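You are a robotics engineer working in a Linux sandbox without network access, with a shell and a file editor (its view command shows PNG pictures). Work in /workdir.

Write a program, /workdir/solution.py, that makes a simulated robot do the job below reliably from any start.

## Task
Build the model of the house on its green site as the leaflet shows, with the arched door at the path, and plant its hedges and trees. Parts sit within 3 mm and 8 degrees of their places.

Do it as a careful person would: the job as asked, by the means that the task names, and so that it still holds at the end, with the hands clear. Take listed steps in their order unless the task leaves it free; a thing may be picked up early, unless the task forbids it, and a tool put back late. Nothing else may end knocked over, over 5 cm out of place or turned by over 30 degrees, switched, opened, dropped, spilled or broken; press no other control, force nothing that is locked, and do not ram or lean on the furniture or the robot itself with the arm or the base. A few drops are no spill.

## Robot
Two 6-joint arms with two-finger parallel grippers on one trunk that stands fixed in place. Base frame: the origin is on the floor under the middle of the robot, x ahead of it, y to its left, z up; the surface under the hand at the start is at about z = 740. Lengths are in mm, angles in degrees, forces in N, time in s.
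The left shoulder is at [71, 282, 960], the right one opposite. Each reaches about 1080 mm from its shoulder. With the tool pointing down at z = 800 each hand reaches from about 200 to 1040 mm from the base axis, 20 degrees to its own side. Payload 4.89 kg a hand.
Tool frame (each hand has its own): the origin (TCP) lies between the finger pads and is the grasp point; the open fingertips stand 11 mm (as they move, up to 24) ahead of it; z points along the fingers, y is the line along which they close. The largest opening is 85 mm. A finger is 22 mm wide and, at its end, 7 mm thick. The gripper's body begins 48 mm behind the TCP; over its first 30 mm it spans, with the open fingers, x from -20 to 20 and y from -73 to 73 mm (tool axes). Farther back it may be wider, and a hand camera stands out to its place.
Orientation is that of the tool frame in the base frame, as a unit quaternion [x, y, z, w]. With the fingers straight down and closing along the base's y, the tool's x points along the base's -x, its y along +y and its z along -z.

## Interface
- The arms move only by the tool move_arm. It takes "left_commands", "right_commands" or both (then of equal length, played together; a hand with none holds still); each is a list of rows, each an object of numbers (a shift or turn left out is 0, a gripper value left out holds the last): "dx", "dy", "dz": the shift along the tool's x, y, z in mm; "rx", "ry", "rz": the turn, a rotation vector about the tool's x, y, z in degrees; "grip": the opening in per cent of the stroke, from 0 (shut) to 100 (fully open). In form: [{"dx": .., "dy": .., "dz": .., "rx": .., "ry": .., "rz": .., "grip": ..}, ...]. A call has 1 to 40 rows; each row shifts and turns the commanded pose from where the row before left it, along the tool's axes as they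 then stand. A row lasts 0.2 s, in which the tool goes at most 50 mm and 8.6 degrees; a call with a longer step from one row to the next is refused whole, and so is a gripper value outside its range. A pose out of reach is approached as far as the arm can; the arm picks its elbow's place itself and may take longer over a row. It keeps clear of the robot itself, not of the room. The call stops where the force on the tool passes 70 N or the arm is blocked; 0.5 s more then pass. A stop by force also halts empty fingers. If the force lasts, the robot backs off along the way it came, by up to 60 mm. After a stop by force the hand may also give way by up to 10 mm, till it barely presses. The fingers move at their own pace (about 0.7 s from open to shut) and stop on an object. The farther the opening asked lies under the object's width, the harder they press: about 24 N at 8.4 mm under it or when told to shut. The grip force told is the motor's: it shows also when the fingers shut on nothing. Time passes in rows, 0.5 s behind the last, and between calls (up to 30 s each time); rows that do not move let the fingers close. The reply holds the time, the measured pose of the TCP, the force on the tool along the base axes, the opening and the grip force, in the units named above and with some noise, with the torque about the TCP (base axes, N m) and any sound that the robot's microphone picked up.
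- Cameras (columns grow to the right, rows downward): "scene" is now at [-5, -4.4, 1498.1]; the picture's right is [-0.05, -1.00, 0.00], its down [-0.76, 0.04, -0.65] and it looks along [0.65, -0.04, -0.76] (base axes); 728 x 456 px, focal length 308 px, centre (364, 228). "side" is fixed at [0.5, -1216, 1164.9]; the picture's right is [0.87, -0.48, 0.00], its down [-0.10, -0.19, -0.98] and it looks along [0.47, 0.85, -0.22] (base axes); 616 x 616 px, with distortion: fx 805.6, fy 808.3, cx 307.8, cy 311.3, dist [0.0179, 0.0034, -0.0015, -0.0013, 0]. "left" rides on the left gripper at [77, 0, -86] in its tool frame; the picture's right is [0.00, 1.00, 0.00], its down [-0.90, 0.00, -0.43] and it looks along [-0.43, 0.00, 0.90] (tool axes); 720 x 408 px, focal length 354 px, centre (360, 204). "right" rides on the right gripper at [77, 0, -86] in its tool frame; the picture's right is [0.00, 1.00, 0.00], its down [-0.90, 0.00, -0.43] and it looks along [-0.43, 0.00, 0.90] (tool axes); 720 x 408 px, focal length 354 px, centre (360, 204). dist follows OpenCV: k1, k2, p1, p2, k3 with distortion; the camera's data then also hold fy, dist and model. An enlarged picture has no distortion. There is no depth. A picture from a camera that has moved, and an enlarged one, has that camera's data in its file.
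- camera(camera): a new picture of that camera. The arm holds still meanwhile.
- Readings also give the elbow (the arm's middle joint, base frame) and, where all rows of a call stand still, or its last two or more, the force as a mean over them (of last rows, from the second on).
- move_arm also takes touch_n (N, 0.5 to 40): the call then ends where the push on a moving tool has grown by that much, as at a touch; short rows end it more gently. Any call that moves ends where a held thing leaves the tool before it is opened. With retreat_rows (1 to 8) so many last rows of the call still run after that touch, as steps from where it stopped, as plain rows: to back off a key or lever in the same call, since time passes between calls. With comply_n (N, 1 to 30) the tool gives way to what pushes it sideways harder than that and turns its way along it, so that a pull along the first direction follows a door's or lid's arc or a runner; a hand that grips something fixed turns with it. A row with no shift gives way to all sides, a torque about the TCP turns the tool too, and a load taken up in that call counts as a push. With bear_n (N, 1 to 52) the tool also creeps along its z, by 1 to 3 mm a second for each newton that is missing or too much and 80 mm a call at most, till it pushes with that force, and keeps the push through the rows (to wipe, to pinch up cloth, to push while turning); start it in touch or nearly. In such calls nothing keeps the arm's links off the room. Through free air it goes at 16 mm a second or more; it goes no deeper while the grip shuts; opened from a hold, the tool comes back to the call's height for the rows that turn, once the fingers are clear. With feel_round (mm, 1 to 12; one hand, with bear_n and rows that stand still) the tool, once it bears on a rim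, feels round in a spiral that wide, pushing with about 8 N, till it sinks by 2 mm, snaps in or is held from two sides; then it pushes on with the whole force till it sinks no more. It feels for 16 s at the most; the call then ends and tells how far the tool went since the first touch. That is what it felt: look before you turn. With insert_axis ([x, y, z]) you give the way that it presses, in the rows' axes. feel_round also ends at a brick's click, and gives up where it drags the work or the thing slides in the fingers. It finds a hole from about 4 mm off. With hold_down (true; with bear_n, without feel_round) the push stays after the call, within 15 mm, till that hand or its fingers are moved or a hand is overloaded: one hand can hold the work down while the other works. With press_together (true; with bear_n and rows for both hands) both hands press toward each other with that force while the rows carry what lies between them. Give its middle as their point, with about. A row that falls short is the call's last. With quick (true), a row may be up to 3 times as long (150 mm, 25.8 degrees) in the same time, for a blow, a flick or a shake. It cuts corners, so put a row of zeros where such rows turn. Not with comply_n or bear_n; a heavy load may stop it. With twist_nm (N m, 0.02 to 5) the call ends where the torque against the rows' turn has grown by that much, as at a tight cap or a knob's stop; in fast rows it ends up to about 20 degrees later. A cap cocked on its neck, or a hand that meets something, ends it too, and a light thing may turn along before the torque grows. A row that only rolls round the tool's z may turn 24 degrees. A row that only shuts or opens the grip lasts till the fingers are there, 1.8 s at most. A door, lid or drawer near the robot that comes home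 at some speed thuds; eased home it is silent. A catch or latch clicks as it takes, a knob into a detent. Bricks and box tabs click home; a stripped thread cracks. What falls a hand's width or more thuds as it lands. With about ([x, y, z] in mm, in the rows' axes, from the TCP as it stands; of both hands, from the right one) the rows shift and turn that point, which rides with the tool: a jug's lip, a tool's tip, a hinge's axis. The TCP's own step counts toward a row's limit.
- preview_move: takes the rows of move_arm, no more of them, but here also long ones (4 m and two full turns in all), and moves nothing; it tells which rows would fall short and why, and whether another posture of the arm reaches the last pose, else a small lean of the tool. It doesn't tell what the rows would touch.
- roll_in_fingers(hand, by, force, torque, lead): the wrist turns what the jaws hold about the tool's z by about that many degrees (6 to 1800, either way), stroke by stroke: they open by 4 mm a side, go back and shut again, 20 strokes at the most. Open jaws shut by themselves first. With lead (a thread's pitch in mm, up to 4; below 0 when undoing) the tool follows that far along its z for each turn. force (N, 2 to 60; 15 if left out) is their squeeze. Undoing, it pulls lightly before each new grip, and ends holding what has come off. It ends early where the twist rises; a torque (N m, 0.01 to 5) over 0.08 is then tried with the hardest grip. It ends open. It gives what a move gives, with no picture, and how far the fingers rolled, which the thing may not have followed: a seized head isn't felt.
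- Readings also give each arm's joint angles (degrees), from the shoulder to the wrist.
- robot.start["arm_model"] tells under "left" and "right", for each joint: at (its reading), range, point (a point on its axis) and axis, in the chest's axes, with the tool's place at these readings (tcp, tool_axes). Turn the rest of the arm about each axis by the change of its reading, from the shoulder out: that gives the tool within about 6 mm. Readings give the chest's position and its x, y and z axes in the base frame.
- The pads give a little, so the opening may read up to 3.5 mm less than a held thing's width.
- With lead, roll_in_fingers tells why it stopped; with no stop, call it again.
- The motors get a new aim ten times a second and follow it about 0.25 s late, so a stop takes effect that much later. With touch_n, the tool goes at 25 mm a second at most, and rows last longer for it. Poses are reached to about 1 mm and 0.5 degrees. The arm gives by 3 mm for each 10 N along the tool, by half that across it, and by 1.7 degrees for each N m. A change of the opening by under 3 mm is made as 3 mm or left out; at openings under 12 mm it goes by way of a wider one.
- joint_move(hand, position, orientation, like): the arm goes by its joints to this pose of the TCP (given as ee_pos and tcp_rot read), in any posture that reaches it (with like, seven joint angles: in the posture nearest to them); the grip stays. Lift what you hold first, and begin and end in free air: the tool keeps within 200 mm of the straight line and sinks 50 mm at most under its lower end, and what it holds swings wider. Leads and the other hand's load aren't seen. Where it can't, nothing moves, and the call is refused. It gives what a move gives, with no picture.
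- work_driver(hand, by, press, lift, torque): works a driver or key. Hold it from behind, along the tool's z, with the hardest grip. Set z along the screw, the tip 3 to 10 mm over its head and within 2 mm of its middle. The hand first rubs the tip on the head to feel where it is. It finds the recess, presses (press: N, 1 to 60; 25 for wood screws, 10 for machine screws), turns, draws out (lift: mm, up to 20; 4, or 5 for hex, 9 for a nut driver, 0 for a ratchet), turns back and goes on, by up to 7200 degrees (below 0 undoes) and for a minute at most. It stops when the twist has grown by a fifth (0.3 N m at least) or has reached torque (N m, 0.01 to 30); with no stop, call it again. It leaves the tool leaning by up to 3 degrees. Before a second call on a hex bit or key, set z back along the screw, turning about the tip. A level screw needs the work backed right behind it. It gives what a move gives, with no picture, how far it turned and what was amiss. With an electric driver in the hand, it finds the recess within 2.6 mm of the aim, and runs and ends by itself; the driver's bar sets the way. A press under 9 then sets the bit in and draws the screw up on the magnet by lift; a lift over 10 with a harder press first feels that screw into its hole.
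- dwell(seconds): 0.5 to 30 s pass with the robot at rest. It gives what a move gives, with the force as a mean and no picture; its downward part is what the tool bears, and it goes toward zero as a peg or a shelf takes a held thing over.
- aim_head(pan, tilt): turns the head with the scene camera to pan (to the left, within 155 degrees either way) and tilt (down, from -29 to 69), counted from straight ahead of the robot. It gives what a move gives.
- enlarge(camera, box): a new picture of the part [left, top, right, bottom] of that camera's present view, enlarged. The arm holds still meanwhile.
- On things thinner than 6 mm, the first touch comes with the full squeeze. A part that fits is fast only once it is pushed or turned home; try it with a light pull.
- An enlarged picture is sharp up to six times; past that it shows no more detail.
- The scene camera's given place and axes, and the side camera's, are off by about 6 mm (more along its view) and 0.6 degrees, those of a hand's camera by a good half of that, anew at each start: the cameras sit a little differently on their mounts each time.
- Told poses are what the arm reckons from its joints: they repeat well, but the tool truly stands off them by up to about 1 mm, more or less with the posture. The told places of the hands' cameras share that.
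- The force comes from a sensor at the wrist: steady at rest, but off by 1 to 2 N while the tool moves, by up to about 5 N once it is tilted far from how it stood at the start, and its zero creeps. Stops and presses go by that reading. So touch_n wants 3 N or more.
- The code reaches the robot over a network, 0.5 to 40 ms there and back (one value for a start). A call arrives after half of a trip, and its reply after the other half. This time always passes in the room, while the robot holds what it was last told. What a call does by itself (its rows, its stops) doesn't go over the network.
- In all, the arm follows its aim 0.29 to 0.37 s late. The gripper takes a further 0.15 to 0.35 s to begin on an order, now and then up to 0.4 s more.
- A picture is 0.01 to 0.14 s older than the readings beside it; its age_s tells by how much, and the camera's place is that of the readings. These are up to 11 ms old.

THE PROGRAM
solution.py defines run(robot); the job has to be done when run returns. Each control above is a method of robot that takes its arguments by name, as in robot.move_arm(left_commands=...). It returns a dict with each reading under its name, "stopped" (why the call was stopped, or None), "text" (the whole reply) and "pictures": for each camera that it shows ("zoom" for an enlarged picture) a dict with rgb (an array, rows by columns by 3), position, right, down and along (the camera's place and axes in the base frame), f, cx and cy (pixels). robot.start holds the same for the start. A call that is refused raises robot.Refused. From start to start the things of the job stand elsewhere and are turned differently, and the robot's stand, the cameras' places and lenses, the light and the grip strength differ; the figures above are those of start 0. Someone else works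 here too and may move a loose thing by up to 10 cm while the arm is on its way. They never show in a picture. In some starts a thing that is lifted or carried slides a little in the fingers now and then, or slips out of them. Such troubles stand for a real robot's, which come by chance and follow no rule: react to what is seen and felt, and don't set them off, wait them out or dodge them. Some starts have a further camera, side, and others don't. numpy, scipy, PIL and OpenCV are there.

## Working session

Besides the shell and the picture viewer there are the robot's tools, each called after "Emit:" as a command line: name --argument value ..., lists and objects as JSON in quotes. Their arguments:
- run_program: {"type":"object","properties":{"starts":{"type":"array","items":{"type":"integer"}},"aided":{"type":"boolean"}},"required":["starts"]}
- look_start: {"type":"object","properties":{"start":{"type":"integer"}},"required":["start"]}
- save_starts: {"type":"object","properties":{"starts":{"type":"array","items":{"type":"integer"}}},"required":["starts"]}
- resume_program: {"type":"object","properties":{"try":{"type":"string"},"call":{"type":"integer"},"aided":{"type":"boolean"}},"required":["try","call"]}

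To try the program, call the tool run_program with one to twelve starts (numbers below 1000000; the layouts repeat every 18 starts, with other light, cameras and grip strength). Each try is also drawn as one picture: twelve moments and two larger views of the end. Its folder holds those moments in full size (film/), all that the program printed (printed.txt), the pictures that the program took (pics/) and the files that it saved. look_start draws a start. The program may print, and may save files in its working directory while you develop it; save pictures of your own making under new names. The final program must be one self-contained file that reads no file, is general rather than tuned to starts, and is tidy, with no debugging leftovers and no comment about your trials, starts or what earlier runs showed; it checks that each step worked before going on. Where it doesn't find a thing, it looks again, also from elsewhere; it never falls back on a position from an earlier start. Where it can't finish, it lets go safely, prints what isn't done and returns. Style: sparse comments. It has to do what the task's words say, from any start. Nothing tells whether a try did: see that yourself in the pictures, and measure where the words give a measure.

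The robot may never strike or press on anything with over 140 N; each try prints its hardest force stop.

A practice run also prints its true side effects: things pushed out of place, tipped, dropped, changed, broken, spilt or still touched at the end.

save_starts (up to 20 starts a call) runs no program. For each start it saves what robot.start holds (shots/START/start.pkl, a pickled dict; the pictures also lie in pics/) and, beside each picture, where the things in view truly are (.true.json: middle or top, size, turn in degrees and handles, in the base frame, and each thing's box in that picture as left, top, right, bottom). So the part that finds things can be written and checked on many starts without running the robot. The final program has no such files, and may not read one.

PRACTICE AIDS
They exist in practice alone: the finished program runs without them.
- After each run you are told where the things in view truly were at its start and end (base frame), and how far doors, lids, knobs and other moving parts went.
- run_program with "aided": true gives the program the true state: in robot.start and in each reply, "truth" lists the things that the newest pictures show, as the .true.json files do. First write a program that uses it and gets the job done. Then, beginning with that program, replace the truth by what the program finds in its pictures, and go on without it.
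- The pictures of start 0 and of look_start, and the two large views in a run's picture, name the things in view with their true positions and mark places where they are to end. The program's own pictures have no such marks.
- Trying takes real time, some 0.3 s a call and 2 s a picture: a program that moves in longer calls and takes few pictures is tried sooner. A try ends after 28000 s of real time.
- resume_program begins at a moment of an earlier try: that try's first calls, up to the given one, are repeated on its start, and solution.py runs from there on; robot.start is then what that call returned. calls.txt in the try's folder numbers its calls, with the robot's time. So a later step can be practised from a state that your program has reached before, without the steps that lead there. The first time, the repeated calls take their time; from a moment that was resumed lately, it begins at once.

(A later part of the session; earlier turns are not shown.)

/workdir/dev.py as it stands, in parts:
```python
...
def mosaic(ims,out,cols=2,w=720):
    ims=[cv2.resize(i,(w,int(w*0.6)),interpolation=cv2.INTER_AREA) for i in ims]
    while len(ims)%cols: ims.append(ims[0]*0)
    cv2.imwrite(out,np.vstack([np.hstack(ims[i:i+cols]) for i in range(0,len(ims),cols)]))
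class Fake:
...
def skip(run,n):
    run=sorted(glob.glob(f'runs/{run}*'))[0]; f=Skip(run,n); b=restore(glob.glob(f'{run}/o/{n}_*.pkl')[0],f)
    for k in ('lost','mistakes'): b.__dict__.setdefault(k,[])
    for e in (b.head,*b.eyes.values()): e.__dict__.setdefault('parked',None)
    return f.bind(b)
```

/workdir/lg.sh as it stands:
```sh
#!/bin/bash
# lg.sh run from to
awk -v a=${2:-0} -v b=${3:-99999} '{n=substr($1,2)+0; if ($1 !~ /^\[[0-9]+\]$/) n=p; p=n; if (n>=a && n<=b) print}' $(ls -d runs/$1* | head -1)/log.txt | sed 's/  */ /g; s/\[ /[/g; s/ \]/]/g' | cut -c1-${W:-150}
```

Emit:
run_program --starts '[18001,36002,54004,72007,90009,108012,126017,144011,162014,180015,198003,216008]'

```text
start 18001: the program ran to its end; ended at 2205 s after 958 calls; force stops 0; side effects: none; picture: runs/029_start18001/film.png
truly, at the start (base frame, mm): arched wall middle [763.0, 192.0, 788.0], turned -90.0 degrees; stone wall middle [720.0, 192.0, 788.0], turned -90.0 degrees; long slatted wall middle [677.0, 192.0, 782.0], turned -90.0 degrees; long slatted wall middle [634.0, 192.0, 782.0], turned -90.0 degrees; short white wall middle [763.0, 334.0, 788.0], turned -90.0 degrees; tall glazed wall middle [720.0, 334.0, 788.0], turned -90.0 degrees; short slatted wall middle [677.0, 334.0, 782.0], turned -90.0 degrees; low glazed wall middle [634.0, 334.0, 782.0], turned -90.0 degrees; partition middle [591.0, 334.0, 784.0], turned -90.0 degrees; staircase middle [456.0, 336.0, 779.0], turned -136.0 degrees; porch column middle [515.0, 356.0, 790.0], turned -90.0 degrees; porch column middle [515.0, 304.0, 790.0], turned -90.0 degrees; canopy floor middle [703.0, -322.0, 777.0], turned -90.0 degrees; flat roof middle [530.0, -322.0, 768.0],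 turned -90.0 degrees; chimney middle [565.0, 235.0, 774.0], turned -90.0 degrees; hedge middle [481.0, -30.0, 764.0], turned 6.0 degrees
truly, at the end (base frame, mm): arched wall middle [649.0, -50.0, 799.0], turned -90.0 degrees; stone wall middle [751.0, -50.0, 799.0], turned -90.0 degrees; long slatted wall middle [751.0, -51.0, 862.0], turned 90.0 degrees; long slatted wall middle [648.0, -51.0, 862.0], turned 90.0 degrees; short white wall middle [700.0, 17.0, 799.0], turned 0.0 degrees; tall glazed wall middle [699.0, -118.0, 799.0], turned 0.0 degrees; short slatted wall middle [700.0, 16.0, 862.0], turned 180.0 degrees; low glazed wall middle [699.0, -117.0, 862.0], turned 0.0 degrees; partition middle [700.0, -68.0, 795.0], turned 0.0 degrees; staircase middle [700.0, -13.0, 795.0], turned -90.0 degrees; porch column middle [616.0, -110.0, 797.0], turned -15.0 degrees; porch column middle [616.0, 10.0, 797.0], turned 80.0 degrees; canopy floor middle [681.0, -51.0, 852.0], turned -90.0 degrees; flat roof middle [700.0, -50.0, 900.0], turned -90.0 degrees; chimney middle [728.0, -4.0, 913.0], turned 0.0 degrees; hedge middle [573.0, 25.0, 780.0], turned -90.0 degrees
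column: it slipped out of the fingers
column: there is no room to grip it
column: it is not to be seen
column: it is not to be seen
The house is built and planted.
3709s real, cpu 1092, 958 calls, placed 20

start 36002: the program ran to its end; ended at 1088 s after 678 calls; force stops 0; side effects: none; picture: runs/029_start36002/film.png
truly, at the start (base frame, mm): arched wall middle [763.0, 142.0, 788.0], turned -90.0 degrees; stone wall middle [720.0, 142.0, 788.0], turned -90.0 degrees; long slatted wall middle [677.0, 142.0, 782.0], turned -90.0 degrees; long slatted wall middle [634.0, 142.0, 782.0], turned -90.0 degrees; short white wall middle [763.0, 284.0, 788.0], turned -90.0 degrees; tall glazed wall middle [720.0, 284.0, 788.0], turned -90.0 degrees; short slatted wall middle [677.0, 284.0, 782.0], turned -90.0 degrees; low glazed wall middle [634.0, 284.0, 782.0], turned -90.0 degrees; partition middle [591.0, 284.0, 784.0], turned -90.0 degrees; staircase middle [511.0, 135.0, 779.0], turned -13.0 degrees; porch column middle [515.0, 306.0, 790.0], turned -90.0 degrees; porch column middle [515.0, 254.0, 790.0], turned -90.0 degrees; canopy floor middle [703.0, -372.0, 777.0], turned -90.0 degrees; flat roof middle [518.0, -392.0, 768.0], turned -176.0 degrees; chimney middle [587.0, 211.0, 774.0], turned 40.0 degrees; hedge middle [471.0, -31.0, 764.0], turned 95.0 degrees
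truly, at the end (base frame, mm): arched wall middle [649.0, -101.0, 799.0], turned -90.0 degrees; stone wall middle [751.0, -101.0, 799.0], turned -90.0 degrees; long slatted wall middle [750.0, -100.0, 862.0], turned 90.0 degrees; long slatted wall middle [648.0, -101.0, 862.0], turned -90.0 degrees; short white wall middle [700.0, -33.0, 799.0], turned 0.0 degrees; tall glazed wall middle [700.0, -167.0, 799.0], turned 0.0 degrees; short slatted wall middle [699.0, -34.0, 862.0], turned 180.0 degrees; low glazed wall middle [699.0, -167.0, 862.0], turned 0.0 degrees; partition middle [700.0, -118.0, 795.0], turned 0.0 degrees; staircase middle [700.0, -62.0, 795.0], turned -90.0 degrees; porch column middle [616.0, -41.0, 797.0], turned -90.0 degrees; porch column middle [616.0, -160.0, 797.0], turned -90.0 degrees; canopy floor middle [681.0, -100.0, 852.0], turned -90.0 degrees; flat roof middle [700.0, -101.0, 900.0], turned -90.0 degrees; chimney middle [727.0, -55.0, 913.0], turned 90.0 degrees; hedge middle [573.0, -25.0, 780.0], turned -90.0 degrees
hedge: the grip missed
The house is built and planted.
2496s real, cpu 369, 678 calls, placed 20

start 54004: the program ran to its end; ended at 1390 s after 369 calls; force stops 0; side effects: none; picture: runs/029_start54004/film.png
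truly, at the start (base frame, mm): arched wall middle [863.0, 292.0, 788.0], turned -90.0 degrees; stone wall middle [820.0, 292.0, 788.0], turned -90.0 degrees; long slatted wall middle [777.0, 292.0, 782.0], turned -90.0 degrees; long slatted wall middle [734.0, 292.0, 782.0], turned -90.0 degrees; short white wall middle [863.0, 434.0, 788.0], turned -90.0 degrees; tall glazed wall middle [820.0, 434.0, 788.0], turned -90.0 degrees; short slatted wall middle [777.0, 434.0, 782.0], turned -90.0 degrees; low glazed wall middle [734.0, 434.0, 782.0], turned -90.0 degrees; partition middle [691.0, 434.0, 784.0], turned -90.0 degrees; staircase middle [568.0, 176.0, 779.0], turned -107.0 degrees; porch column middle [615.0, 456.0, 790.0], turned -90.0 degrees; porch column middle [615.0, 404.0, 790.0], turned -90.0 degrees; canopy floor middle [796.0, -241.0, 777.0], turned 12.0 degrees; flat roof middle [630.0, -222.0, 768.0], turned -90.0 degrees; chimney middle [660.0, 402.0, 774.0], turned 128.0 degrees; hedge middle [575.0, 108.0, 764.0], turned -7.0 degrees
truly, at the end (base frame, mm): arched wall middle [863.0, 292.0, 788.0], turned -90.0 degrees; stone wall middle [808.0, 292.0, 789.0], turned -90.0 degrees; long slatted wall middle [777.0, 292.0, 782.0], turned -90.0 degrees; long slatted wall middle [734.0, 292.0, 782.0], turned -90.0 degrees; short white wall middle [863.0, 434.0, 788.0], turned -90.0 degrees; tall glazed wall middle [820.0, 434.0, 788.0], turned -90.0 degrees; short slatted wall middle [777.0, 434.0, 782.0], turned -90.0 degrees; low glazed wall middle [734.0, 434.0, 782.0], turned -90.0 degrees; partition middle [800.0, 32.0, 795.0], turned 0.0 degrees; staircase middle [800.0, 88.0, 795.0], turned -90.0 degrees; porch column middle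 [615.0, 456.0, 790.0], turned -90.0 degrees; porch column middle [615.0, 404.0, 790.0], turned -90.0 degrees; canopy floor middle [796.0, -241.0, 777.0], turned 12.0 degrees; flat roof middle [630.0, -222.0, 768.0], turned -90.0 degrees; chimney middle [660.0, 402.0, 774.0], turned 128.0 degrees; hedge middle [575.0, 108.0, 764.0], turned -7.0 degrees
staircase: it sits badly in the fingers
staircase: it slipped out of the fingers
stone wall: it slipped out of the fingers
stone wall: there is no room to grip it
stone wall: it is not to be seen
stone wall: there is no room to grip it
stone wall: it is not to be seen
Stopped: it is not to be seen
Not in place: stone wall, arched wall, tall glazed wall, short white wall, column, column, canopy floor, long slatted wall, long slatted wall, low glazed wall, short slatted wall, roof, chimney, cypress, round tree, round tree, hedge, hedge
4124s real, cpu 1954, 369 calls, placed 2

start 72007: the program ran to its end; ended at 1231 s after 710 calls; force stops 0; side effects: none; picture: runs/029_start72007/film.png
truly, at the start (base frame, mm): arched wall middle [863.0, 292.0, 788.0], turned -90.0 degrees; stone wall middle [820.0, 292.0, 788.0], turned -90.0 degrees; long slatted wall middle [777.0, 292.0, 782.0], turned -90.0 degrees; long slatted wall middle [734.0, 292.0, 782.0], turned -90.0 degrees; short white wall middle [863.0, 434.0, 788.0], turned -90.0 degrees; tall glazed wall middle [820.0, 434.0, 788.0], turned -90.0 degrees; short slatted wall middle [777.0, 434.0, 782.0], turned -90.0 degrees; low glazed wall middle [734.0, 434.0, 782.0], turned -90.0 degrees; partition middle [691.0, 434.0, 784.0], turned -90.0 degrees; staircase middle [622.0, 292.0, 779.0], turned -84.0 degrees; porch column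 middle [615.0, 456.0, 790.0], turned -90.0 degrees; porch column middle [615.0, 404.0, 790.0], turned -90.0 degrees; canopy floor middle [803.0, -222.0, 777.0], turned -90.0 degrees; flat roof middle [630.0, -222.0, 768.0], turned -90.0 degrees; chimney middle [665.0, 335.0, 774.0], turned -90.0 degrees; hedge middle [575.0, 216.0, 764.0], turned 1.0 degrees
truly, at the end (base frame, mm): arched wall middle [749.0, 50.0, 799.0], turned -90.0 degrees; stone wall middle [851.0, 50.0, 799.0], turned 90.0 degrees; long slatted wall middle [851.0, 49.0, 862.0], turned -90.0 degrees; long slatted wall middle [749.0, 50.0, 862.0], turned -90.0 degrees; short white wall middle [799.0, 117.0, 799.0], turned 0.0 degrees; tall glazed wall middle [799.0, -17.0, 799.0], turned 180.0 degrees; short slatted wall middle [800.0, 117.0, 862.0], turned 0.0 degrees; low glazed wall middle [800.0, -17.0, 862.0], turned 0.0 degrees; partition middle [800.0, 32.0, 795.0], turned 0.0 degrees; staircase middle [799.0, 88.0, 795.0], turned -90.0 degrees; porch column middle [716.0, 110.0, 797.0], turned -90.0 degrees; porch column middle [716.0, -10.0, 797.0], turned -90.0 degrees; canopy floor middle [782.0, 50.0, 852.0], turned -90.0 degrees; flat roof middle [799.0, 49.0, 900.0], turned -90.0 degrees; chimney middle [827.0, 95.0, 913.0], turned 0.0 degrees; hedge middle [672.0, 125.0, 780.0], turned -90.0 degrees
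arched wall: it slipped out of the fingers
short slatted wall: it does not sit right
The house is built and planted.
2633s real, cpu 405, 710 calls, placed 20

start 90009: the program ran to its end; ended at 1118 s after 677 calls; force stops 0; side effects: none; picture: runs/029_start90009/film.png
truly, at the start (base frame, mm): arched wall middle [763.0, 142.0, 788.0], turned -90.0 degrees; stone wall middle [720.0, 142.0, 788.0], turned -90.0 degrees; long slatted wall middle [677.0, 142.0, 782.0], turned -90.0 degrees; long slatted wall middle [634.0, 142.0, 782.0], turned -90.0 degrees; short white wall middle [763.0, 284.0, 788.0], turned -90.0 degrees; tall glazed wall middle [720.0, 284.0, 788.0], turned -90.0 degrees; short slatted wall middle [677.0, 284.0, 782.0], turned -90.0 degrees; low glazed wall middle [634.0, 284.0, 782.0], turned -90.0 degrees; partition middle [591.0, 284.0, 784.0], turned -90.0 degrees; staircase middle [505.0, 183.0, 779.0], turned 65.0 degrees; porch column middle [515.0, 306.0, 790.0], turned -90.0 degrees; porch column middle [515.0, 254.0, 790.0], turned -90.0 degrees; canopy floor middle [703.0, -372.0, 777.0], turned -90.0 degrees; flat roof middle [519.0, -362.0, 768.0], turned 77.0 degrees; chimney middle [565.0, 185.0, 774.0], turned -90.0 degrees; hedge middle [462.0, 37.0, 764.0], turned -21.0 degrees
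truly, at the end (base frame, mm): arched wall middle [649.0, -100.0, 799.0], turned -90.0 degrees; stone wall middle [751.0, -100.0, 799.0], turned 90.0 degrees; long slatted wall middle [751.0, -100.0, 862.0], turned 90.0 degrees; long slatted wall middle [649.0, -100.0, 862.0], turned 90.0 degrees; short white wall middle [701.0, -33.0, 799.0], turned 180.0 degrees; tall glazed wall middle [700.0, -167.0, 799.0], turned 180.0 degrees; short slatted wall middle [700.0, -33.0, 862.0], turned 180.0 degrees; low glazed wall middle [700.0, -167.0, 862.0], turned 180.0 degrees; partition middle [700.0, -118.0, 795.0], turned 0.0 degrees; staircase middle [700.0, -62.0, 795.0], turned -90.0 degrees; porch column middle [616.0, -40.0, 797.0], turned -90.0 degrees; porch column middle [616.0, -160.0, 797.0], turned -90.0 degrees; canopy floor middle [682.0, -100.0, 852.0], turned -90.0 degrees; flat roof middle [700.0, -101.0, 900.0], turned -90.0 degrees; chimney middle [727.0, -55.0, 913.0], turned 0.0 degrees; hedge middle [573.0, -25.0, 780.0], turned -90.0 degrees
The house is built and planted.
2450s real, cpu 356, 677 calls, placed 20

start 108012: the program ran to its end; ended at 1108 s after 674 calls; force stops 0; side effects: none; picture: runs/029_start108012/film.png
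truly, at the start (base frame, mm): arched wall middle [763.0, 142.0, 788.0], turned -90.0 degrees; stone wall middle [720.0, 142.0, 788.0], turned -90.0 degrees; long slatted wall middle [677.0, 142.0, 782.0], turned -90.0 degrees; long slatted wall middle [634.0, 142.0, 782.0], turned -90.0 degrees; short white wall middle [763.0, 284.0, 788.0], turned -90.0 degrees; tall glazed wall middle [720.0, 284.0, 788.0], turned -90.0 degrees; short slatted wall middle [677.0, 284.0, 782.0], turned -90.0 degrees; low glazed wall middle [634.0, 284.0, 782.0], turned -90.0 degrees; partition middle [591.0, 284.0, 784.0], turned -90.0 degrees; staircase middle [514.0, 88.0, 779.0], turned -47.0 degrees; porch column middle [515.0, 306.0, 790.0], turned -90.0 degrees; porch column middle [515.0, 254.0, 790.0], turned -90.0 degrees; canopy floor middle [692.0, -358.0, 777.0], turned 180.0 degrees; flat roof middle [530.0, -372.0, 768.0], turned -90.0 degrees; chimney middle [570.0, 223.0, 774.0], turned -10.0 degrees; hedge middle [477.0, -8.0, 764.0], turned 123.0 degrees
truly, at the end (base frame, mm): arched wall middle [649.0, -100.0, 799.0], turned -90.0 degrees; stone wall middle [751.0, -100.0, 799.0], turned 90.0 degrees; long slatted wall middle [751.0, -101.0, 862.0], turned 90.0 degrees; long slatted wall middle [649.0, -100.0, 862.0], turned 90.0 degrees; short white wall middle [700.0, -33.0, 799.0], turned 180.0 degrees; tall glazed wall middle [700.0, -167.0, 799.0], turned 180.0 degrees; short slatted wall middle [700.0, -34.0, 862.0], turned 180.0 degrees; low glazed wall middle [700.0, -168.0, 862.0], turned 180.0 degrees; partition middle [699.0, -118.0, 795.0], turned -1.0 degrees; staircase middle [699.0, -62.0, 795.0], turned -90.0 degrees; porch column middle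 [616.0, -40.0, 797.0], turned -90.0 degrees; porch column middle [616.0, -160.0, 797.0], turned -90.0 degrees; canopy floor middle [682.0, -101.0, 852.0], turned -90.0 degrees; flat roof middle [699.0, -101.0, 900.0], turned -90.0 degrees; chimney middle [727.0, -55.0, 913.0], turned 90.0 degrees; hedge middle [572.0, -25.0, 780.0], turned -90.0 degrees
The house is built and planted.
2381s real, cpu 333, 674 calls, placed 20

start 126017: the program ran to its end; ended at 1141 s after 682 calls; force stops 0; side effects: none; picture: runs/029_start126017/film.png
truly, at the start (base frame, mm): arched wall middle [763.0, 242.0, 788.0], turned -90.0 degrees; stone wall middle [720.0, 242.0, 788.0], turned -90.0 degrees; long slatted wall middle [677.0, 242.0, 782.0], turned -90.0 degrees; long slatted wall middle [634.0, 242.0, 782.0], turned -90.0 degrees; short white wall middle [763.0, 384.0, 788.0], turned -90.0 degrees; tall glazed wall middle [720.0, 384.0, 788.0], turned -90.0 degrees; short slatted wall middle [677.0, 384.0, 782.0], turned -90.0 degrees; low glazed wall middle [634.0, 384.0, 782.0], turned -90.0 degrees; partition middle [591.0, 384.0, 784.0], turned -90.0 degrees; staircase middle [498.0, 313.0, 779.0], turned -78.0 degrees; porch column middle [515.0, 406.0, 790.0], turned -90.0 degrees; porch column middle [515.0, 354.0, 790.0], turned -90.0 degrees; canopy floor middle [703.0, -272.0, 777.0], turned -90.0 degrees; flat roof middle [516.0, -275.0, 768.0], turned -15.0 degrees; chimney middle [558.0, 298.0, 774.0], turned 76.0 degrees; hedge middle [468.0, 117.0, 764.0], turned 92.0 degrees
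truly, at the end (base frame, mm): arched wall middle [649.0, 0.0, 799.0], turned -90.0 degrees; stone wall middle [751.0, 0.0, 799.0], turned 90.0 degrees; long slatted wall middle [751.0, -1.0, 862.0], turned 90.0 degrees; long slatted wall middle [649.0, -1.0, 862.0], turned 90.0 degrees; short white wall middle [700.0, 67.0, 799.0], turned 180.0 degrees; tall glazed wall middle [700.0, -67.0, 799.0], turned 180.0 degrees; short slatted wall middle [700.0, 66.0, 862.0], turned 180.0 degrees; low glazed wall middle [700.0, -68.0, 862.0], turned 0.0 degrees; partition middle [700.0, -18.0, 795.0], turned 0.0 degrees; staircase middle [700.0, 38.0, 795.0], turned -91.0 degrees; porch column middle [616.0, 60.0, 797.0], turned -90.0 degrees; porch column middle [616.0, -60.0, 797.0], turned -90.0 degrees; canopy floor middle [682.0, 0.0, 852.0], turned -90.0 degrees; flat roof middle [700.0, 0.0, 900.0], turned -90.0 degrees; chimney middle [728.0, 46.0, 913.0], turned -180.0 degrees; hedge middle [573.0, 75.0, 780.0], turned 90.0 degrees
The house is built and planted.
2501s real, cpu 372, 682 calls, placed 20

start 144011: the program ran to its end; ended at 1163 s after 674 calls; force stops 0; side effects: none; picture: runs/029_start144011/film.png
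truly, at the start (base frame, mm): arched wall middle [863.0, 242.0, 788.0], turned -90.0 degrees; stone wall middle [820.0, 242.0, 788.0], turned -90.0 degrees; long slatted wall middle [777.0, 242.0, 782.0], turned -90.0 degrees; long slatted wall middle [734.0, 242.0, 782.0], turned -90.0 degrees; short white wall middle [863.0, 384.0, 788.0], turned -90.0 degrees; tall glazed wall middle [820.0, 384.0, 788.0], turned -90.0 degrees; short slatted wall middle [777.0, 384.0, 782.0], turned -90.0 degrees; low glazed wall middle [734.0, 384.0, 782.0], turned -90.0 degrees; partition middle [691.0, 384.0, 784.0], turned -90.0 degrees; staircase middle [539.0, 413.0, 774.0], turned -81.0 degrees; porch column middle [615.0, 406.0, 790.0], turned -90.0 degrees; porch column middle [615.0, 354.0, 790.0], turned -90.0 degrees; canopy floor middle [803.0, -272.0, 777.0], turned -90.0 degrees; flat roof middle [615.0, -269.0, 768.0], turned -177.0 degrees; chimney middle [667.0, 326.0, 774.0], turned -86.0 degrees; hedge middle [562.0, 111.0, 764.0], turned -60.0 degrees
truly, at the end (base frame, mm): arched wall middle [749.0, 0.0, 799.0], turned -90.0 degrees; stone wall middle [851.0, -1.0, 799.0], turned 90.0 degrees; long slatted wall middle [851.0, -1.0, 862.0], turned -90.0 degrees; long slatted wall middle [748.0, 0.0, 862.0], turned -90.0 degrees; short white wall middle [800.0, 67.0, 799.0], turned -180.0 degrees; tall glazed wall middle [799.0, -67.0, 799.0], turned 0.0 degrees; short slatted wall middle [800.0, 66.0, 862.0], turned -180.0 degrees; low glazed wall middle [800.0, -68.0, 862.0], turned 0.0 degrees; partition middle [799.0, -18.0, 795.0], turned 0.0 degrees; staircase middle [799.0, 38.0, 795.0], turned -90.0 degrees; porch column middle [716.0,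 60.0, 797.0], turned -90.0 degrees; porch column middle [716.0, -60.0, 797.0], turned -90.0 degrees; canopy floor middle [781.0, -1.0, 852.0], turned -90.0 degrees; flat roof middle [799.0, -1.0, 900.0], turned -90.0 degrees; chimney middle [827.0, 45.0, 913.0], turned 0.0 degrees; hedge middle [672.0, 75.0, 780.0], turned -90.0 degrees
The house is built and planted.
2735s real, cpu 466, 674 calls, placed 20

start 162014: the program ran to its end; ended at 1173 s after 681 calls; force stops 0; side effects: none; picture: runs/029_start162014/film.png
truly, at the start (base frame, mm): arched wall middle [763.0, 292.0, 788.0], turned -90.0 degrees; stone wall middle [720.0, 292.0, 788.0], turned -90.0 degrees; long slatted wall middle [677.0, 292.0, 782.0], turned -90.0 degrees; long slatted wall middle [634.0, 292.0, 782.0], turned -90.0 degrees; short white wall middle [763.0, 434.0, 788.0], turned -90.0 degrees; tall glazed wall middle [720.0, 434.0, 788.0], turned -90.0 degrees; short slatted wall middle [677.0, 434.0, 782.0], turned -90.0 degrees; low glazed wall middle [634.0, 434.0, 782.0], turned -90.0 degrees; partition middle [591.0, 434.0, 784.0], turned -90.0 degrees; staircase middle [468.0, 328.0, 779.0], turned -94.0 degrees; porch column middle [515.0, 456.0, 790.0], turned -90.0 degrees; porch column middle [515.0, 404.0, 790.0], turned -90.0 degrees; canopy floor middle [703.0, -222.0, 777.0], turned -90.0 degrees; flat roof middle [530.0, -222.0, 768.0], turned -90.0 degrees; chimney middle [577.0, 370.0, 774.0], turned 162.0 degrees; hedge middle [513.0, 159.0, 764.0], turned 95.0 degrees
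truly, at the end (base frame, mm): arched wall middle [649.0, 50.0, 799.0], turned -90.0 degrees; stone wall middle [751.0, 50.0, 799.0], turned 90.0 degrees; long slatted wall middle [750.0, 49.0, 862.0], turned 90.0 degrees; long slatted wall middle [648.0, 50.0, 862.0], turned 90.0 degrees; short white wall middle [700.0, 117.0, 799.0], turned 0.0 degrees; tall glazed wall middle [700.0, -17.0, 799.0], turned 180.0 degrees; short slatted wall middle [700.0, 116.0, 862.0], turned 180.0 degrees; low glazed wall middle [699.0, -17.0, 862.0], turned 0.0 degrees; partition middle [700.0, 32.0, 795.0], turned 0.0 degrees; staircase middle [700.0, 88.0, 795.0], turned -90.0 degrees; porch column middle [616.0, 110.0, 797.0], turned -90.0 degrees; porch column middle [616.0, -10.0, 797.0], turned -90.0 degrees; canopy floor middle [681.0, 49.0, 852.0], turned -90.0 degrees; flat roof middle [699.0, 50.0, 900.0], turned -90.0 degrees; chimney middle [727.0, 95.0, 913.0], turned -90.0 degrees; hedge middle [573.0, 125.0, 780.0], turned 90.0 degrees
The house is built and planted.
2563s real, cpu 387, 681 calls, placed 20

start 180015: the program ran to its end; ended at 1067 s after 679 calls; force stops 0; side effects: none; picture: runs/029_start180015/film.png
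truly, at the start (base frame, mm): arched wall middle [763.0, 192.0, 788.0], turned -90.0 degrees; stone wall middle [720.0, 192.0, 788.0], turned -90.0 degrees; long slatted wall middle [677.0, 192.0, 782.0], turned -90.0 degrees; long slatted wall middle [634.0, 192.0, 782.0], turned -90.0 degrees; short white wall middle [763.0, 334.0, 788.0], turned -90.0 degrees; tall glazed wall middle [720.0, 334.0, 788.0], turned -90.0 degrees; short slatted wall middle [677.0, 334.0, 782.0], turned -90.0 degrees; low glazed wall middle [634.0, 334.0, 782.0], turned -90.0 degrees; partition middle [591.0, 334.0, 784.0], turned -90.0 degrees; staircase middle [473.0, 364.0, 779.0], turned -166.0 degrees; porch column middle [515.0, 356.0, 790.0], turned -90.0 degrees; porch column middle [515.0, 304.0, 790.0], turned -90.0 degrees; canopy floor middle [703.0, -322.0, 777.0], turned -90.0 degrees; flat roof middle [530.0, -322.0, 768.0], turned -90.0 degrees; chimney middle [580.0, 247.0, 774.0], turned 50.0 degrees; hedge middle [496.0, 58.0, 764.0], turned -111.0 degrees
truly, at the end (base frame, mm): arched wall middle [649.0, -50.0, 799.0], turned -90.0 degrees; stone wall middle [751.0, -50.0, 799.0], turned 90.0 degrees; long slatted wall middle [751.0, -50.0, 862.0], turned 90.0 degrees; long slatted wall middle [649.0, -50.0, 862.0], turned -90.0 degrees; short white wall middle [701.0, 17.0, 799.0], turned 180.0 degrees; tall glazed wall middle [700.0, -117.0, 799.0], turned 0.0 degrees; short slatted wall middle [700.0, 17.0, 862.0], turned 180.0 degrees; low glazed wall middle [700.0, -118.0, 862.0], turned 180.0 degrees; partition middle [700.0, -68.0, 795.0], turned 0.0 degrees; staircase middle [700.0, -12.0, 795.0], turned -90.0 degrees; porch column middle [616.0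, 10.0, 797.0], turned -90.0 degrees; porch column middle [616.0, -110.0, 797.0], turned -90.0 degrees; canopy floor middle [682.0, -50.0, 852.0], turned -90.0 degrees; flat roof middle [700.0, -51.0, 900.0], turned -90.0 degrees; chimney middle [728.0, -5.0, 913.0], turned 90.0 degrees; hedge middle [573.0, 25.0, 780.0], turned -90.0 degrees
The house is built and planted.
2437s real, cpu 354, 679 calls, placed 20

start 198003: the program ran to its end; ended at 1165 s after 677 calls; force stops 0; side effects: none; picture: runs/029_start198003/film.png
truly, at the start (base frame, mm): arched wall middle [813.0, 142.0, 788.0], turned -90.0 degrees; stone wall middle [770.0, 142.0, 788.0], turned -90.0 degrees; long slatted wall middle [727.0, 142.0, 782.0], turned -90.0 degrees; long slatted wall middle [684.0, 142.0, 782.0], turned -90.0 degrees; short white wall middle [813.0, 284.0, 788.0], turned -90.0 degrees; tall glazed wall middle [770.0, 284.0, 788.0], turned -90.0 degrees; short slatted wall middle [727.0, 284.0, 782.0], turned -90.0 degrees; low glazed wall middle [684.0, 284.0, 782.0], turned -90.0 degrees; partition middle [641.0, 284.0, 784.0], turned -90.0 degrees; staircase middle [545.0, 32.0, 779.0], turned 51.0 degrees; porch column middle [565.0, 306.0, 790.0], turned -90.0 degrees; porch column middle [565.0, 254.0, 790.0], turned -90.0 degrees; canopy floor middle [753.0, -372.0, 777.0], turned -90.0 degrees; flat roof middle [571.0, -380.0, 768.0], turned -161.0 degrees; chimney middle [652.0, 206.0, 774.0], turned -52.0 degrees; hedge middle [557.0, -77.0, 764.0], turned 81.0 degrees
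truly, at the end (base frame, mm): arched wall middle [699.0, -100.0, 799.0], turned -90.0 degrees; stone wall middle [801.0, -100.0, 799.0], turned 90.0 degrees; long slatted wall middle [800.0, -101.0, 862.0], turned -90.0 degrees; long slatted wall middle [698.0, -101.0, 862.0], turned 90.0 degrees; short white wall middle [750.0, -33.0, 799.0], turned 180.0 degrees; tall glazed wall middle [749.0, -167.0, 799.0], turned 0.0 degrees; short slatted wall middle [749.0, -33.0, 862.0], turned 0.0 degrees; low glazed wall middle [749.0, -168.0, 862.0], turned 180.0 degrees; partition middle [749.0, -118.0, 795.0], turned 180.0 degrees; staircase middle [750.0, -62.0, 795.0], turned -90.0 degrees; porch column middle [666.0, -40.0, 797.0], turned -90.0 degrees; porch column middle [666.0, -160.0, 797.0], turned -90.0 degrees; canopy floor middle [731.0, -101.0, 852.0], turned -90.0 degrees; flat roof middle [749.0, -100.0, 900.0], turned -90.0 degrees; chimney middle [777.0, -54.0, 913.0], turned 0.0 degrees; hedge middle [623.0, -25.0, 780.0], turned -90.0 degrees
The house is built and planted.
2575s real, cpu 385, 677 calls, placed 20

start 216008: the program ran to its end; ended at 1159 s after 664 calls; force stops 0; side effects: none; picture: runs/029_start216008/film.png
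truly, at the start (base frame, mm): arched wall middle [763.0, 292.0, 788.0], turned -90.0 degrees; stone wall middle [720.0, 292.0, 788.0], turned -90.0 degrees; long slatted wall middle [677.0, 292.0, 782.0], turned -90.0 degrees; long slatted wall middle [634.0, 292.0, 782.0], turned -90.0 degrees; short white wall middle [763.0, 434.0, 788.0], turned -90.0 degrees; tall glazed wall middle [720.0, 434.0, 788.0], turned -90.0 degrees; short slatted wall middle [677.0, 434.0, 782.0], turned -90.0 degrees; low glazed wall middle [634.0, 434.0, 782.0], turned -90.0 degrees; partition middle [591.0, 434.0, 784.0], turned -90.0 degrees; staircase middle [462.0, 331.0, 779.0], turned 176.0 degrees; porch column middle [515.0, 456.0, 790.0], turned -90.0 degrees; porch column middle [515.0, 404.0, 790.0], turned -90.0 degrees; canopy floor middle [687.0, -246.0, 777.0], turned -174.0 degrees; flat roof middle [530.0, -222.0, 768.0], turned -90.0 degrees; chimney middle [557.0, 367.0, 774.0], turned -85.0 degrees; hedge middle [488.0, 133.0, 764.0], turned -108.0 degrees
truly, at the end (base frame, mm): arched wall middle [649.0, 50.0, 799.0], turned -90.0 degrees; stone wall middle [751.0, 50.0, 799.0], turned -90.0 degrees; long slatted wall middle [750.0, 50.0, 862.0], turned 90.0 degrees; long slatted wall middle [648.0, 50.0, 862.0], turned 90.0 degrees; short white wall middle [700.0, 117.0, 799.0], turned 180.0 degrees; tall glazed wall middle [700.0, -17.0, 799.0], turned 180.0 degrees; short slatted wall middle [699.0, 117.0, 862.0], turned 180.0 degrees; low glazed wall middle [699.0, -17.0, 862.0], turned 0.0 degrees; partition middle [700.0, 32.0, 795.0], turned 0.0 degrees; staircase middle [700.0, 88.0, 795.0], turned -90.0 degrees; porch column middle [616.0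, 110.0, 797.0], turned -90.0 degrees; porch column middle [616.0, -11.0, 797.0], turned -90.0 degrees; canopy floor middle [681.0, 49.0, 852.0], turned -90.0 degrees; flat roof middle [699.0, 49.0, 900.0], turned -90.0 degrees; chimney middle [727.0, 95.0, 913.0], turned 0.0 degrees; hedge middle [573.0, 124.0, 780.0], turned -90.0 degrees
The house is built and planted.
2591s real, cpu 391, 664 calls, placed 20
```

```bash
cd /workdir; W=175 ./lg.sh 029_start54004 | grep -vE "^\[[0-9]+\] (send|grip)" | sed -n '12,200p' | awk '/STEP 2 /{p=1} p' | cut -c1-150 | head -70; ls runs/029_start54004/o | sort -n | awk -F'[_.]' '$1>165' | tr '\n' ' '
```

```text
[127] STEP 2 stone wall
[127] plan 1s left 11.1 [3.6 0. 39.5] w6 stance 1.6 t15 o16
[132] inspect 1s [20.2 241.9 -19.5 -0.1 0. -90.] 
[132] plan 0s left 10.2 [3.6 0. 39.5] w6 stance 0.7 t15 o16
[139] TROUBLE it slipped out of the fingers
[150] HUNT 65s stone wall missing 1
[153] SURVEY 14s missing ['stone wall']
[153] STEP 2 stone wall
[166] SURVEY 40s missing []
[166] plan 3s None
[166] WAY OUT 24s [0. 126.] [-63. 109.1] [-109.1 63.] [-126. 0.]
[166] TROUBLE there is no room to grip it
[174] HUNT 72s stone wall missing 1
[177] SURVEY 19s missing ['stone wall']
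[177] STEP 2 stone wall
[190] SURVEY 35s missing ['stone wall']
[198] HUNT 66s stone wall missing 1
[206] HUNT 67s stone wall missing 1
[214] HUNT 66s stone wall missing 1
[221] HUNT 61s stone wall missing 1
[228] HUNT 63s stone wall missing 1
[236] HUNT 62s stone wall missing 1
[244] HUNT 62s stone wall missing 1
[252] HUNT 54s stone wall missing 1
[259] HUNT 49s stone wall missing 1
[266] HUNT 46s stone wall missing 1
[266] TROUBLE it is not to be seen
[269] SURVEY 2s missing []
[269] STEP 2 stone wall
[269] plan 5s None
[269] WAY OUT 174s [-30. 0.] [30. 0.] [-26. 15.] [-26. -15.]
[269] TROUBLE there is no room to grip it
[277] HUNT 53s stone wall missing 1
[280] SURVEY 12s missing ['stone wall']
[280] STEP 2 stone wall
[293] SURVEY 35s missing ['stone wall']
[301] HUNT 50s stone wall missing 1
[309] HUNT 48s stone wall missing 1
[317] HUNT 47s stone wall missing 1
[324] HUNT 42s stone wall missing 1
[331] HUNT 48s stone wall missing 1
[339] HUNT 54s stone wall missing 1
[347] HUNT 56s stone wall missing 1
[355] HUNT 51s stone wall missing 1
[362] HUNT 46s stone wall missing 1
[369] HUNT 55s stone wall missing 1
[369] TROUBLE it is not to be seen
166_hunt.pkl 174.jpg 174_survey.pkl 177_step.pkl 177_survey.pkl 190_hunt.pkl 198.jpg 198_hunt.pkl 206.jpg 206_hunt.pkl 214.jpg 214_hunt.pkl 221.jpg 221_hunt.pkl 228.jpg 228_hunt.pkl 236.jpg 236_hunt.pkl 244.jpg 244_hunt.pkl 252.jpg 252_hunt.pkl 259.jpg 259_hunt.pkl 266.jpg 266_survey.pkl 269_hunt.pkl 269_step.pkl 277.jpg 277_survey.pkl 280_step.pkl 280_survey.pkl 293_hunt.pkl 301.jpg 301_hunt.pkl 309.jpg 309_hunt.pkl 317.jpg 317_hunt.pkl 324.jpg 324_hunt.pkl 331.jpg 331_hunt.pkl 339.jpg 339_hunt.pkl 347.jpg 347_hunt.pkl 355.jpg 355_hunt.pkl 362.jpg 362_hunt.pkl 369.jpg 
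```

```bash
cd /workdir && W=150 ./lg.sh 029_start54004 132 142; python3 - <<'E'
from dev import *
f=Fake('runs/029_start54004',0)
ns=[n for n in sorted(f.files) if 139<n<200]
print([(n,f.files[n].split('_')[-1][:-4]) for n in ns])
ims=[]
for n in ns[:5]+[ns[5]]:
    im=cv2.imread(f.files[n]); ims.append((255*(im/255.)**0.75).astype(np.uint8))
mosaic(ims,'v/a.jpg',2,800)
E
```

```text
[132] inspect 1s [20.2 241.9 -19.5 -0.1 0. -90.] 
[132] plan 0s left 10.2 [3.6 0. 39.5] w6 stance 0.7 t15 o16
[133] grip 16 16.4 [-0.6 0.2 -0.4] 
[134] send l 3 miss [0.2 0.5 -0.1] [-0.1 -0. 0.2] F [-0.7 0.1 -0.4] T [-3 -9 2] w 16.4 
[135] send l 16 6 miss [0.8 0.5 -0.3] [-0.1 -0. 0.2] F [-0.6 0.6 -0.6] T [-9 -7 2] w 16.4 
[136] send l 1 miss [0.8 0.5 -0.6] [-0.1 -0. 0.2] F [-0.6 0.6 -0.5] T [-10 -6 1] w 16.4 
[137] grip 0 5.9 [-1.8 0.5 -0.3] 
[138] send l 7 miss [0.6 0.3 -0.8] [-0.1 -0.1 -0.2] F [-1. 0. -0.8] T [-1 -13 -1] w 5.9 
[139] TROUBLE it slipped out of the fingers
[140] send l 10 20 miss [0.3 0.1 0.4] [0. 0. 0.] F [-0.8 -0.2 -0.9] T [0 -11 -1] w 0.0 
[141] send l 8 miss [-0.1 -0.3 -0.2] [0.2 -0. 0.1] F [-0.5 -0.2 -1.3] T [-8 -10 1] w 0.0 
[142] grip 85 84.6 [-0.5 -0.3 -1.3] 
[(143, 'zoom'), (144, 'zoom'), (145, 'zoom'), (147, 'left'), (149, 'left'), (151, 'zoom'), (152, 'zoom'), (153, 'zoom'), (154, 'zoom'), (155, 'zoom'), (156, 'zoom'), (158, 'left'), (160, 'left'), (163, 'right'), (165, 'right'), (167, 'zoom'), (168, 'zoom'), (169, 'zoom'), (171, 'left'), (173, 'left'), (175, 'zoom'), (176, 'zoom'), (177, 'zoom'), (178, 'zoom'), (179, 'zoom'), (180, 'zoom'), (182, 'left'), (184, 'left'), (187, 'right'), (189, 'right'), (191, 'zoom'), (192, 'zoom'), (193, 'zoom'), (195, 'left'), (197, 'left'), (199, 'zoom')]
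```

View /workdir/v/a.jpg

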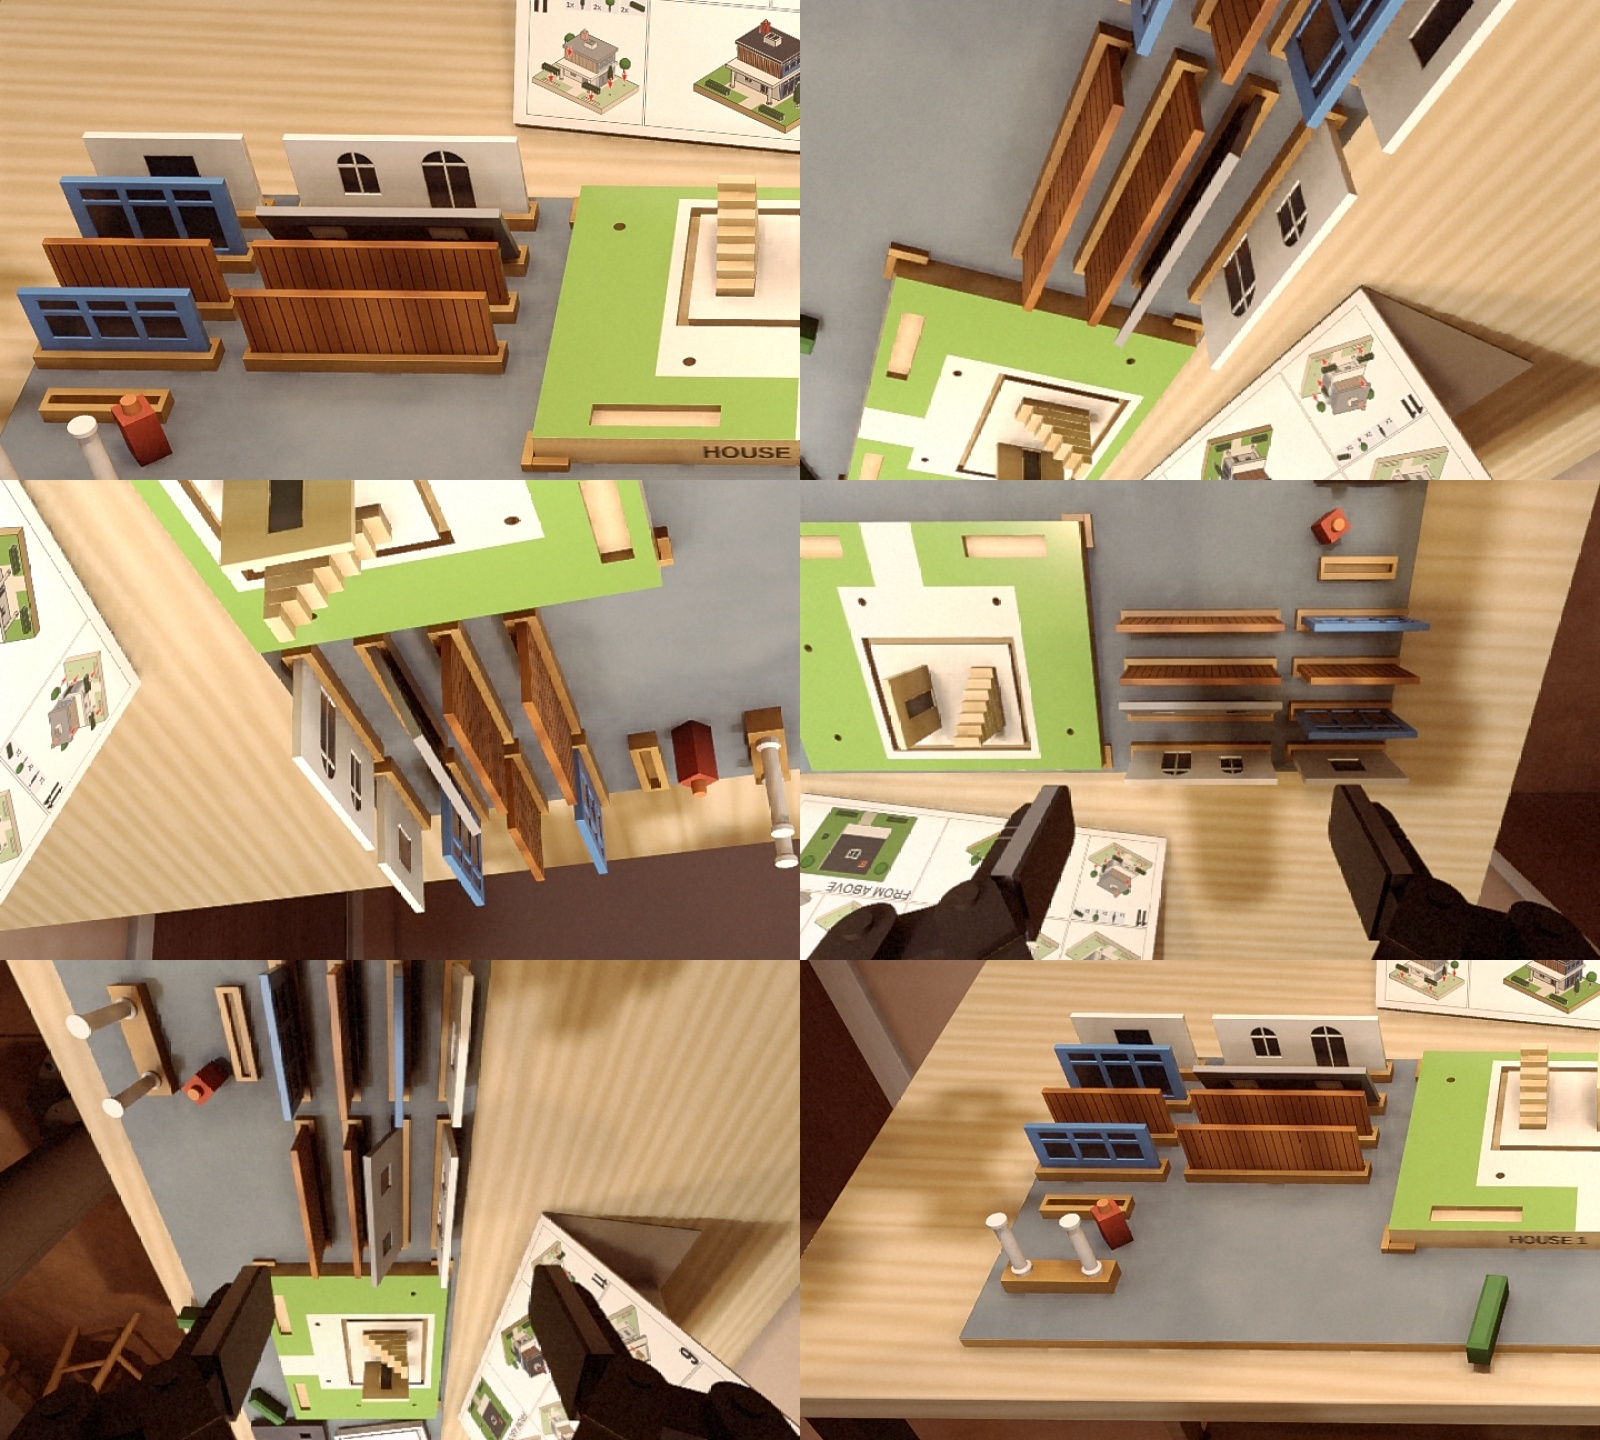

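```bash
cd /workdir && cat src/e_plan.py; cat > t18.py <<'E'
from dev import *
b=skip('029_start54004',142)
print(b.lost,[p.kind.name for p in b.parts][:3])
E
ls runs/029_start54004/o | sort -n | awk -F'[_.]' '$1>135 && $1<170' | tr '\n' ' '
```

```text
# ---------------------------------------------------------------- choosing a grip

Grip = namedtuple('Grip', 'T width cost family')
Stance = namedtuple('Stance', 'cost T opening')
Plan = namedtuple('Plan', 'cost arm grip stance')

MOST_TILT = 62
STANDOFF = 60


@lru_cache(None)
def grips(kind):
    """Every tool pose, in the part's frame, that pinches it; deep grips cost least."""
    out, body = [], [Body(kind.shape)]
    choices = itertools.product(kind.pinches, (1, -1) if kind.order == 1 else (1,), range(-180, 180, 15))
    for family, ((point, axis, width, cost), flip, lean) in enumerate(choices):
        z, R = apply(turn(axis, lean), X if axis is Z else -Z), np.eye(4)
        R[:3, :3] = np.c_[np.cross(axis * flip, z), axis * flip, z]
        for reach, shallow in ((14, 0), (10, 1), (7, 2.5), (4.5, 4.5), (1.7, 7)):
            T = placed(R, point + z * (reach - tip(width)))
            if clearance(gripper(width + 5), T, body, 2) > 1:
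                out.append(Grip(T, width, cost + shallow, family))
    return out


def tilt(T):
    return angle(T[:3, 2], -Z)


def backed(T, by=STANDOFF):
    return T @ shift(0, 0, -by)


def room(T, width, opening, bodies):
    """The least gap round the hand as it comes to T open, shuts there and lifts."""
    least = clearance(gripper(width), T, bodies, 6)
    for pose in [backed(T, d) for d in (0, 20, 40, STANDOFF)] + [shift(0, 0, d) @ T for d in (20, 50) if tilt(T) > 5]:
        if least > 0.6:
            least = clearance(gripper(opening), pose, bodies, least)
    return least


def topples(shape, T, bodies):
    """Whether the shape at T lacks something to rest on to one side of its middle."""
    points = apply(T, shape.cloud)
    borne = points[hidden(points - 3 * Z, points[0] + Z * 1e5, bodies, 0)] - apply(T, shape.middle)
    return not all((borne @ apply(turn(Z, yaw), X) > 6).any() for yaw in range(0, 360, 30))


def postures(kind, T):
    """The poses that look like T; a round part is first rolled so that its y lies level."""
    if not kind.order and abs(T[2, 2]) < 0.995:
        T = T @ turn(Z, heading(T[2, :2]))
    return [T @ S for S in kind.alike]


class Spot:
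    """A pose at which a part is taken or set down, among obstacles.

    margins: how much wider than the part the fingers may open there; extra: a further cost of (arm, hold, width, tool pose).
    """

    def __init__(self, kind, T, bodies, margins, extra=None):
        self.kind, self.poses, self.bodies, self.margins, self.extra = kind, postures(kind, T), bodies, margins, extra

    def lean(self, hold):
        """The least cost of the tool's tilt."""
        least = np.degrees(np.arccos(np.clip(max(-T[2, :3] @ hold[:3, 2] for T in self.poses), -1, 1)))
        return (least / 15) ** 2 if least < MOST_TILT else np.inf

    def stance(self, arm, hold, width, budget, facing_way):
        """The cheapest tool pose to work at with a hold, and the opening to use there."""
        def effort(T):
            return (tilt(T) / 15) ** 2 + angle(T[:3, 0], facing_way) * np.linalg.norm(facing_way) / 300

        best = None
        for T in sorted((pose @ hold for pose in self.poses), key=effort):
            if effort(T) >= budget:
                break
            if tilt(T) > MOST_TILT:
                continue
            free, opening = 0.6, None
            for margin in self.margins:
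                wide = min(85, width + margin)
                least = min(room(T, width, wide, self.bodies), (wide - width) * 0.6)
                if least < free:
                    break
                free, opening = least + 0.01, wide
            cost = effort(T) + (6 - free) ** 2 / 3
            if opening and cost < budget and all(arm.reaches(P, self.bodies) for P in (T, shift(0, 0, 50) @ backed(T))):
                cost += self.extra(arm, hold, width, T) if self.extra else 0
                if cost < budget:
                    best, budget = Stance(cost - 0.3, T, opening), cost - 0.3
        return best

    def plans(self, arm, facing_way, most=14):
        """The cheapest grips that an arm can use here, no two of a family."""
        found = {}
        for grip in sorted(grips(self.kind), key=lambda grip: grip.cost + self.lean(grip.T)):
            if len(found) < most and grip.family not in found and self.lean(grip.T) < np.inf:
                if stance := self.stance(arm, grip.T, grip.width, 60, facing_way):
                    found[grip.family] = Plan(grip.cost + stance.cost + strain(arm, stance.T), arm, grip, stance)
        return sorted(found.values(), key=lambda plan: plan.cost)


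def strain(arm, T):
    return np.linalg.norm(T[:3, 3] - arm.points[0]) / 100


def direct_plan(arms, start, goal):
    """The best arm and grip to take a part from one spot to another."""
    options = []
    for grip, arm in itertools.product(grips(start.kind), arms):
        base, later = grip.cost + strain(arm, start.poses[0]), goal.lean(grip.T)
        options.append((base + start.lean(grip.T) + later, base, later, arm, grip))
    best = Plan(65, None, None, None)
    for bound, base, later, arm, grip in sorted(options, key=lambda option: option[0]):
        if bound >= best.cost:
            break
        pick = start.stance(arm, grip.T, grip.width, best.cost - base - later, 3 * arm.aim[:3, 0])
        place = pick and goal.stance(arm, grip.T, grip.width, best.cost - base - pick.cost, -X)
        if place:
            best = Plan(base + pick.cost + place.cost, arm, grip, pick)
    return best if best.arm else None


def meeting(shape, hands, points, bodies):
    """The lowest pose of a part at which two hands, given as (arm, hold, opening), can both hold it."""
    a, b = (hold[:3, 2] for _, hold, _ in hands)
    R = align(a - b, -Y * hands[0][0].outward)
    down = apply(R, a + b + 0.01 * hands[0][1][:3, 0])
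    R = turn(Y, 180 - np.degrees(np.arctan2(down[0], down[2]))) @ R
    turns = [turn(Z, yaw) @ turn(Y, lean) @ turn(X, roll) @ R for lean in (0, -30, 30, -60, 90, -90, 180) for yaw in (0, 25, -25) for roll in (0, 20, -20)]
    middle = points.mean(0)

    def reached(T, obstacles):
        return all(tilt(T @ hold) < 100 and arm.reaches(backed(T @ hold, d), obstacles) for arm, hold, _ in hands for d in (0, STANDOFF))
    turns = list(itertools.islice((Q for Q in turns if reached(placed(Q, middle), ())), 4))
    for point, Q in itertools.product(points, turns):
        T = placed(Q, point - apply(Q, shape.middle))
        tools = [(gripper(opening), backed(T @ hold, d)) for _, hold, opening in hands for d in (0, STANDOFF)]
        if all(clearance(body, pose, bodies, 18) >= 18 for body, pose in [(shape, T)] + tools) and reached(T, bodies):
            return T


def relay(giver, hold, width, offers, kind, points, bodies, spare):
    """The cheapest of the other arm's plans whose grip it can take from the giver; its stance is that of the meeting."""
    def clear(moving, opening, still, shut):
        return all(clearance(gripper(opening), backed(moving, d), [Body(gripper(shut), still)], spare) >= spare for d in (0, 20, 40, STANDOFF))

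    tries = 0
    for offer, S in itertools.product(offers, kind.alike):
        take, opening, letting = S @ offer.grip.T, min(85, offer.grip.width + 16), min(85, width + 12)
        if tries < 3 and angle(take[:3, 2], hold[:3, 2]) > 55 and clear(take, opening, hold, width) and clear(hold, letting, take, offer.grip.width):
            tries += 1
            T = meeting(kind.shape, [(giver, hold, letting), (offer.arm, take, opening)], points, bodies)
            if T is not None:
                return Plan(offer.cost, offer.arm, offer.grip._replace(T=take), Stance(0, T @ take, opening))


def corner_first(kind, end, side, deep, along, across, pitch, roll):
    """A square foot's pose over its socket, pivoting about one corner that is so deep in and so far past the rim's corner."""
    corner = np.multiply((*kind.foot, 0), (end, side, 0)) / 2
    return shift(corner + (end * along, side * across, kind.depth)) @ turn(Y, end * pitch) @ turn(X, -side * roll) @ shift(-corner - Z * deep)
140_hunt.pkl 150.jpg 150_survey.pkl 153_step.pkl 153_survey.pkl 166_hunt.pkl 
```

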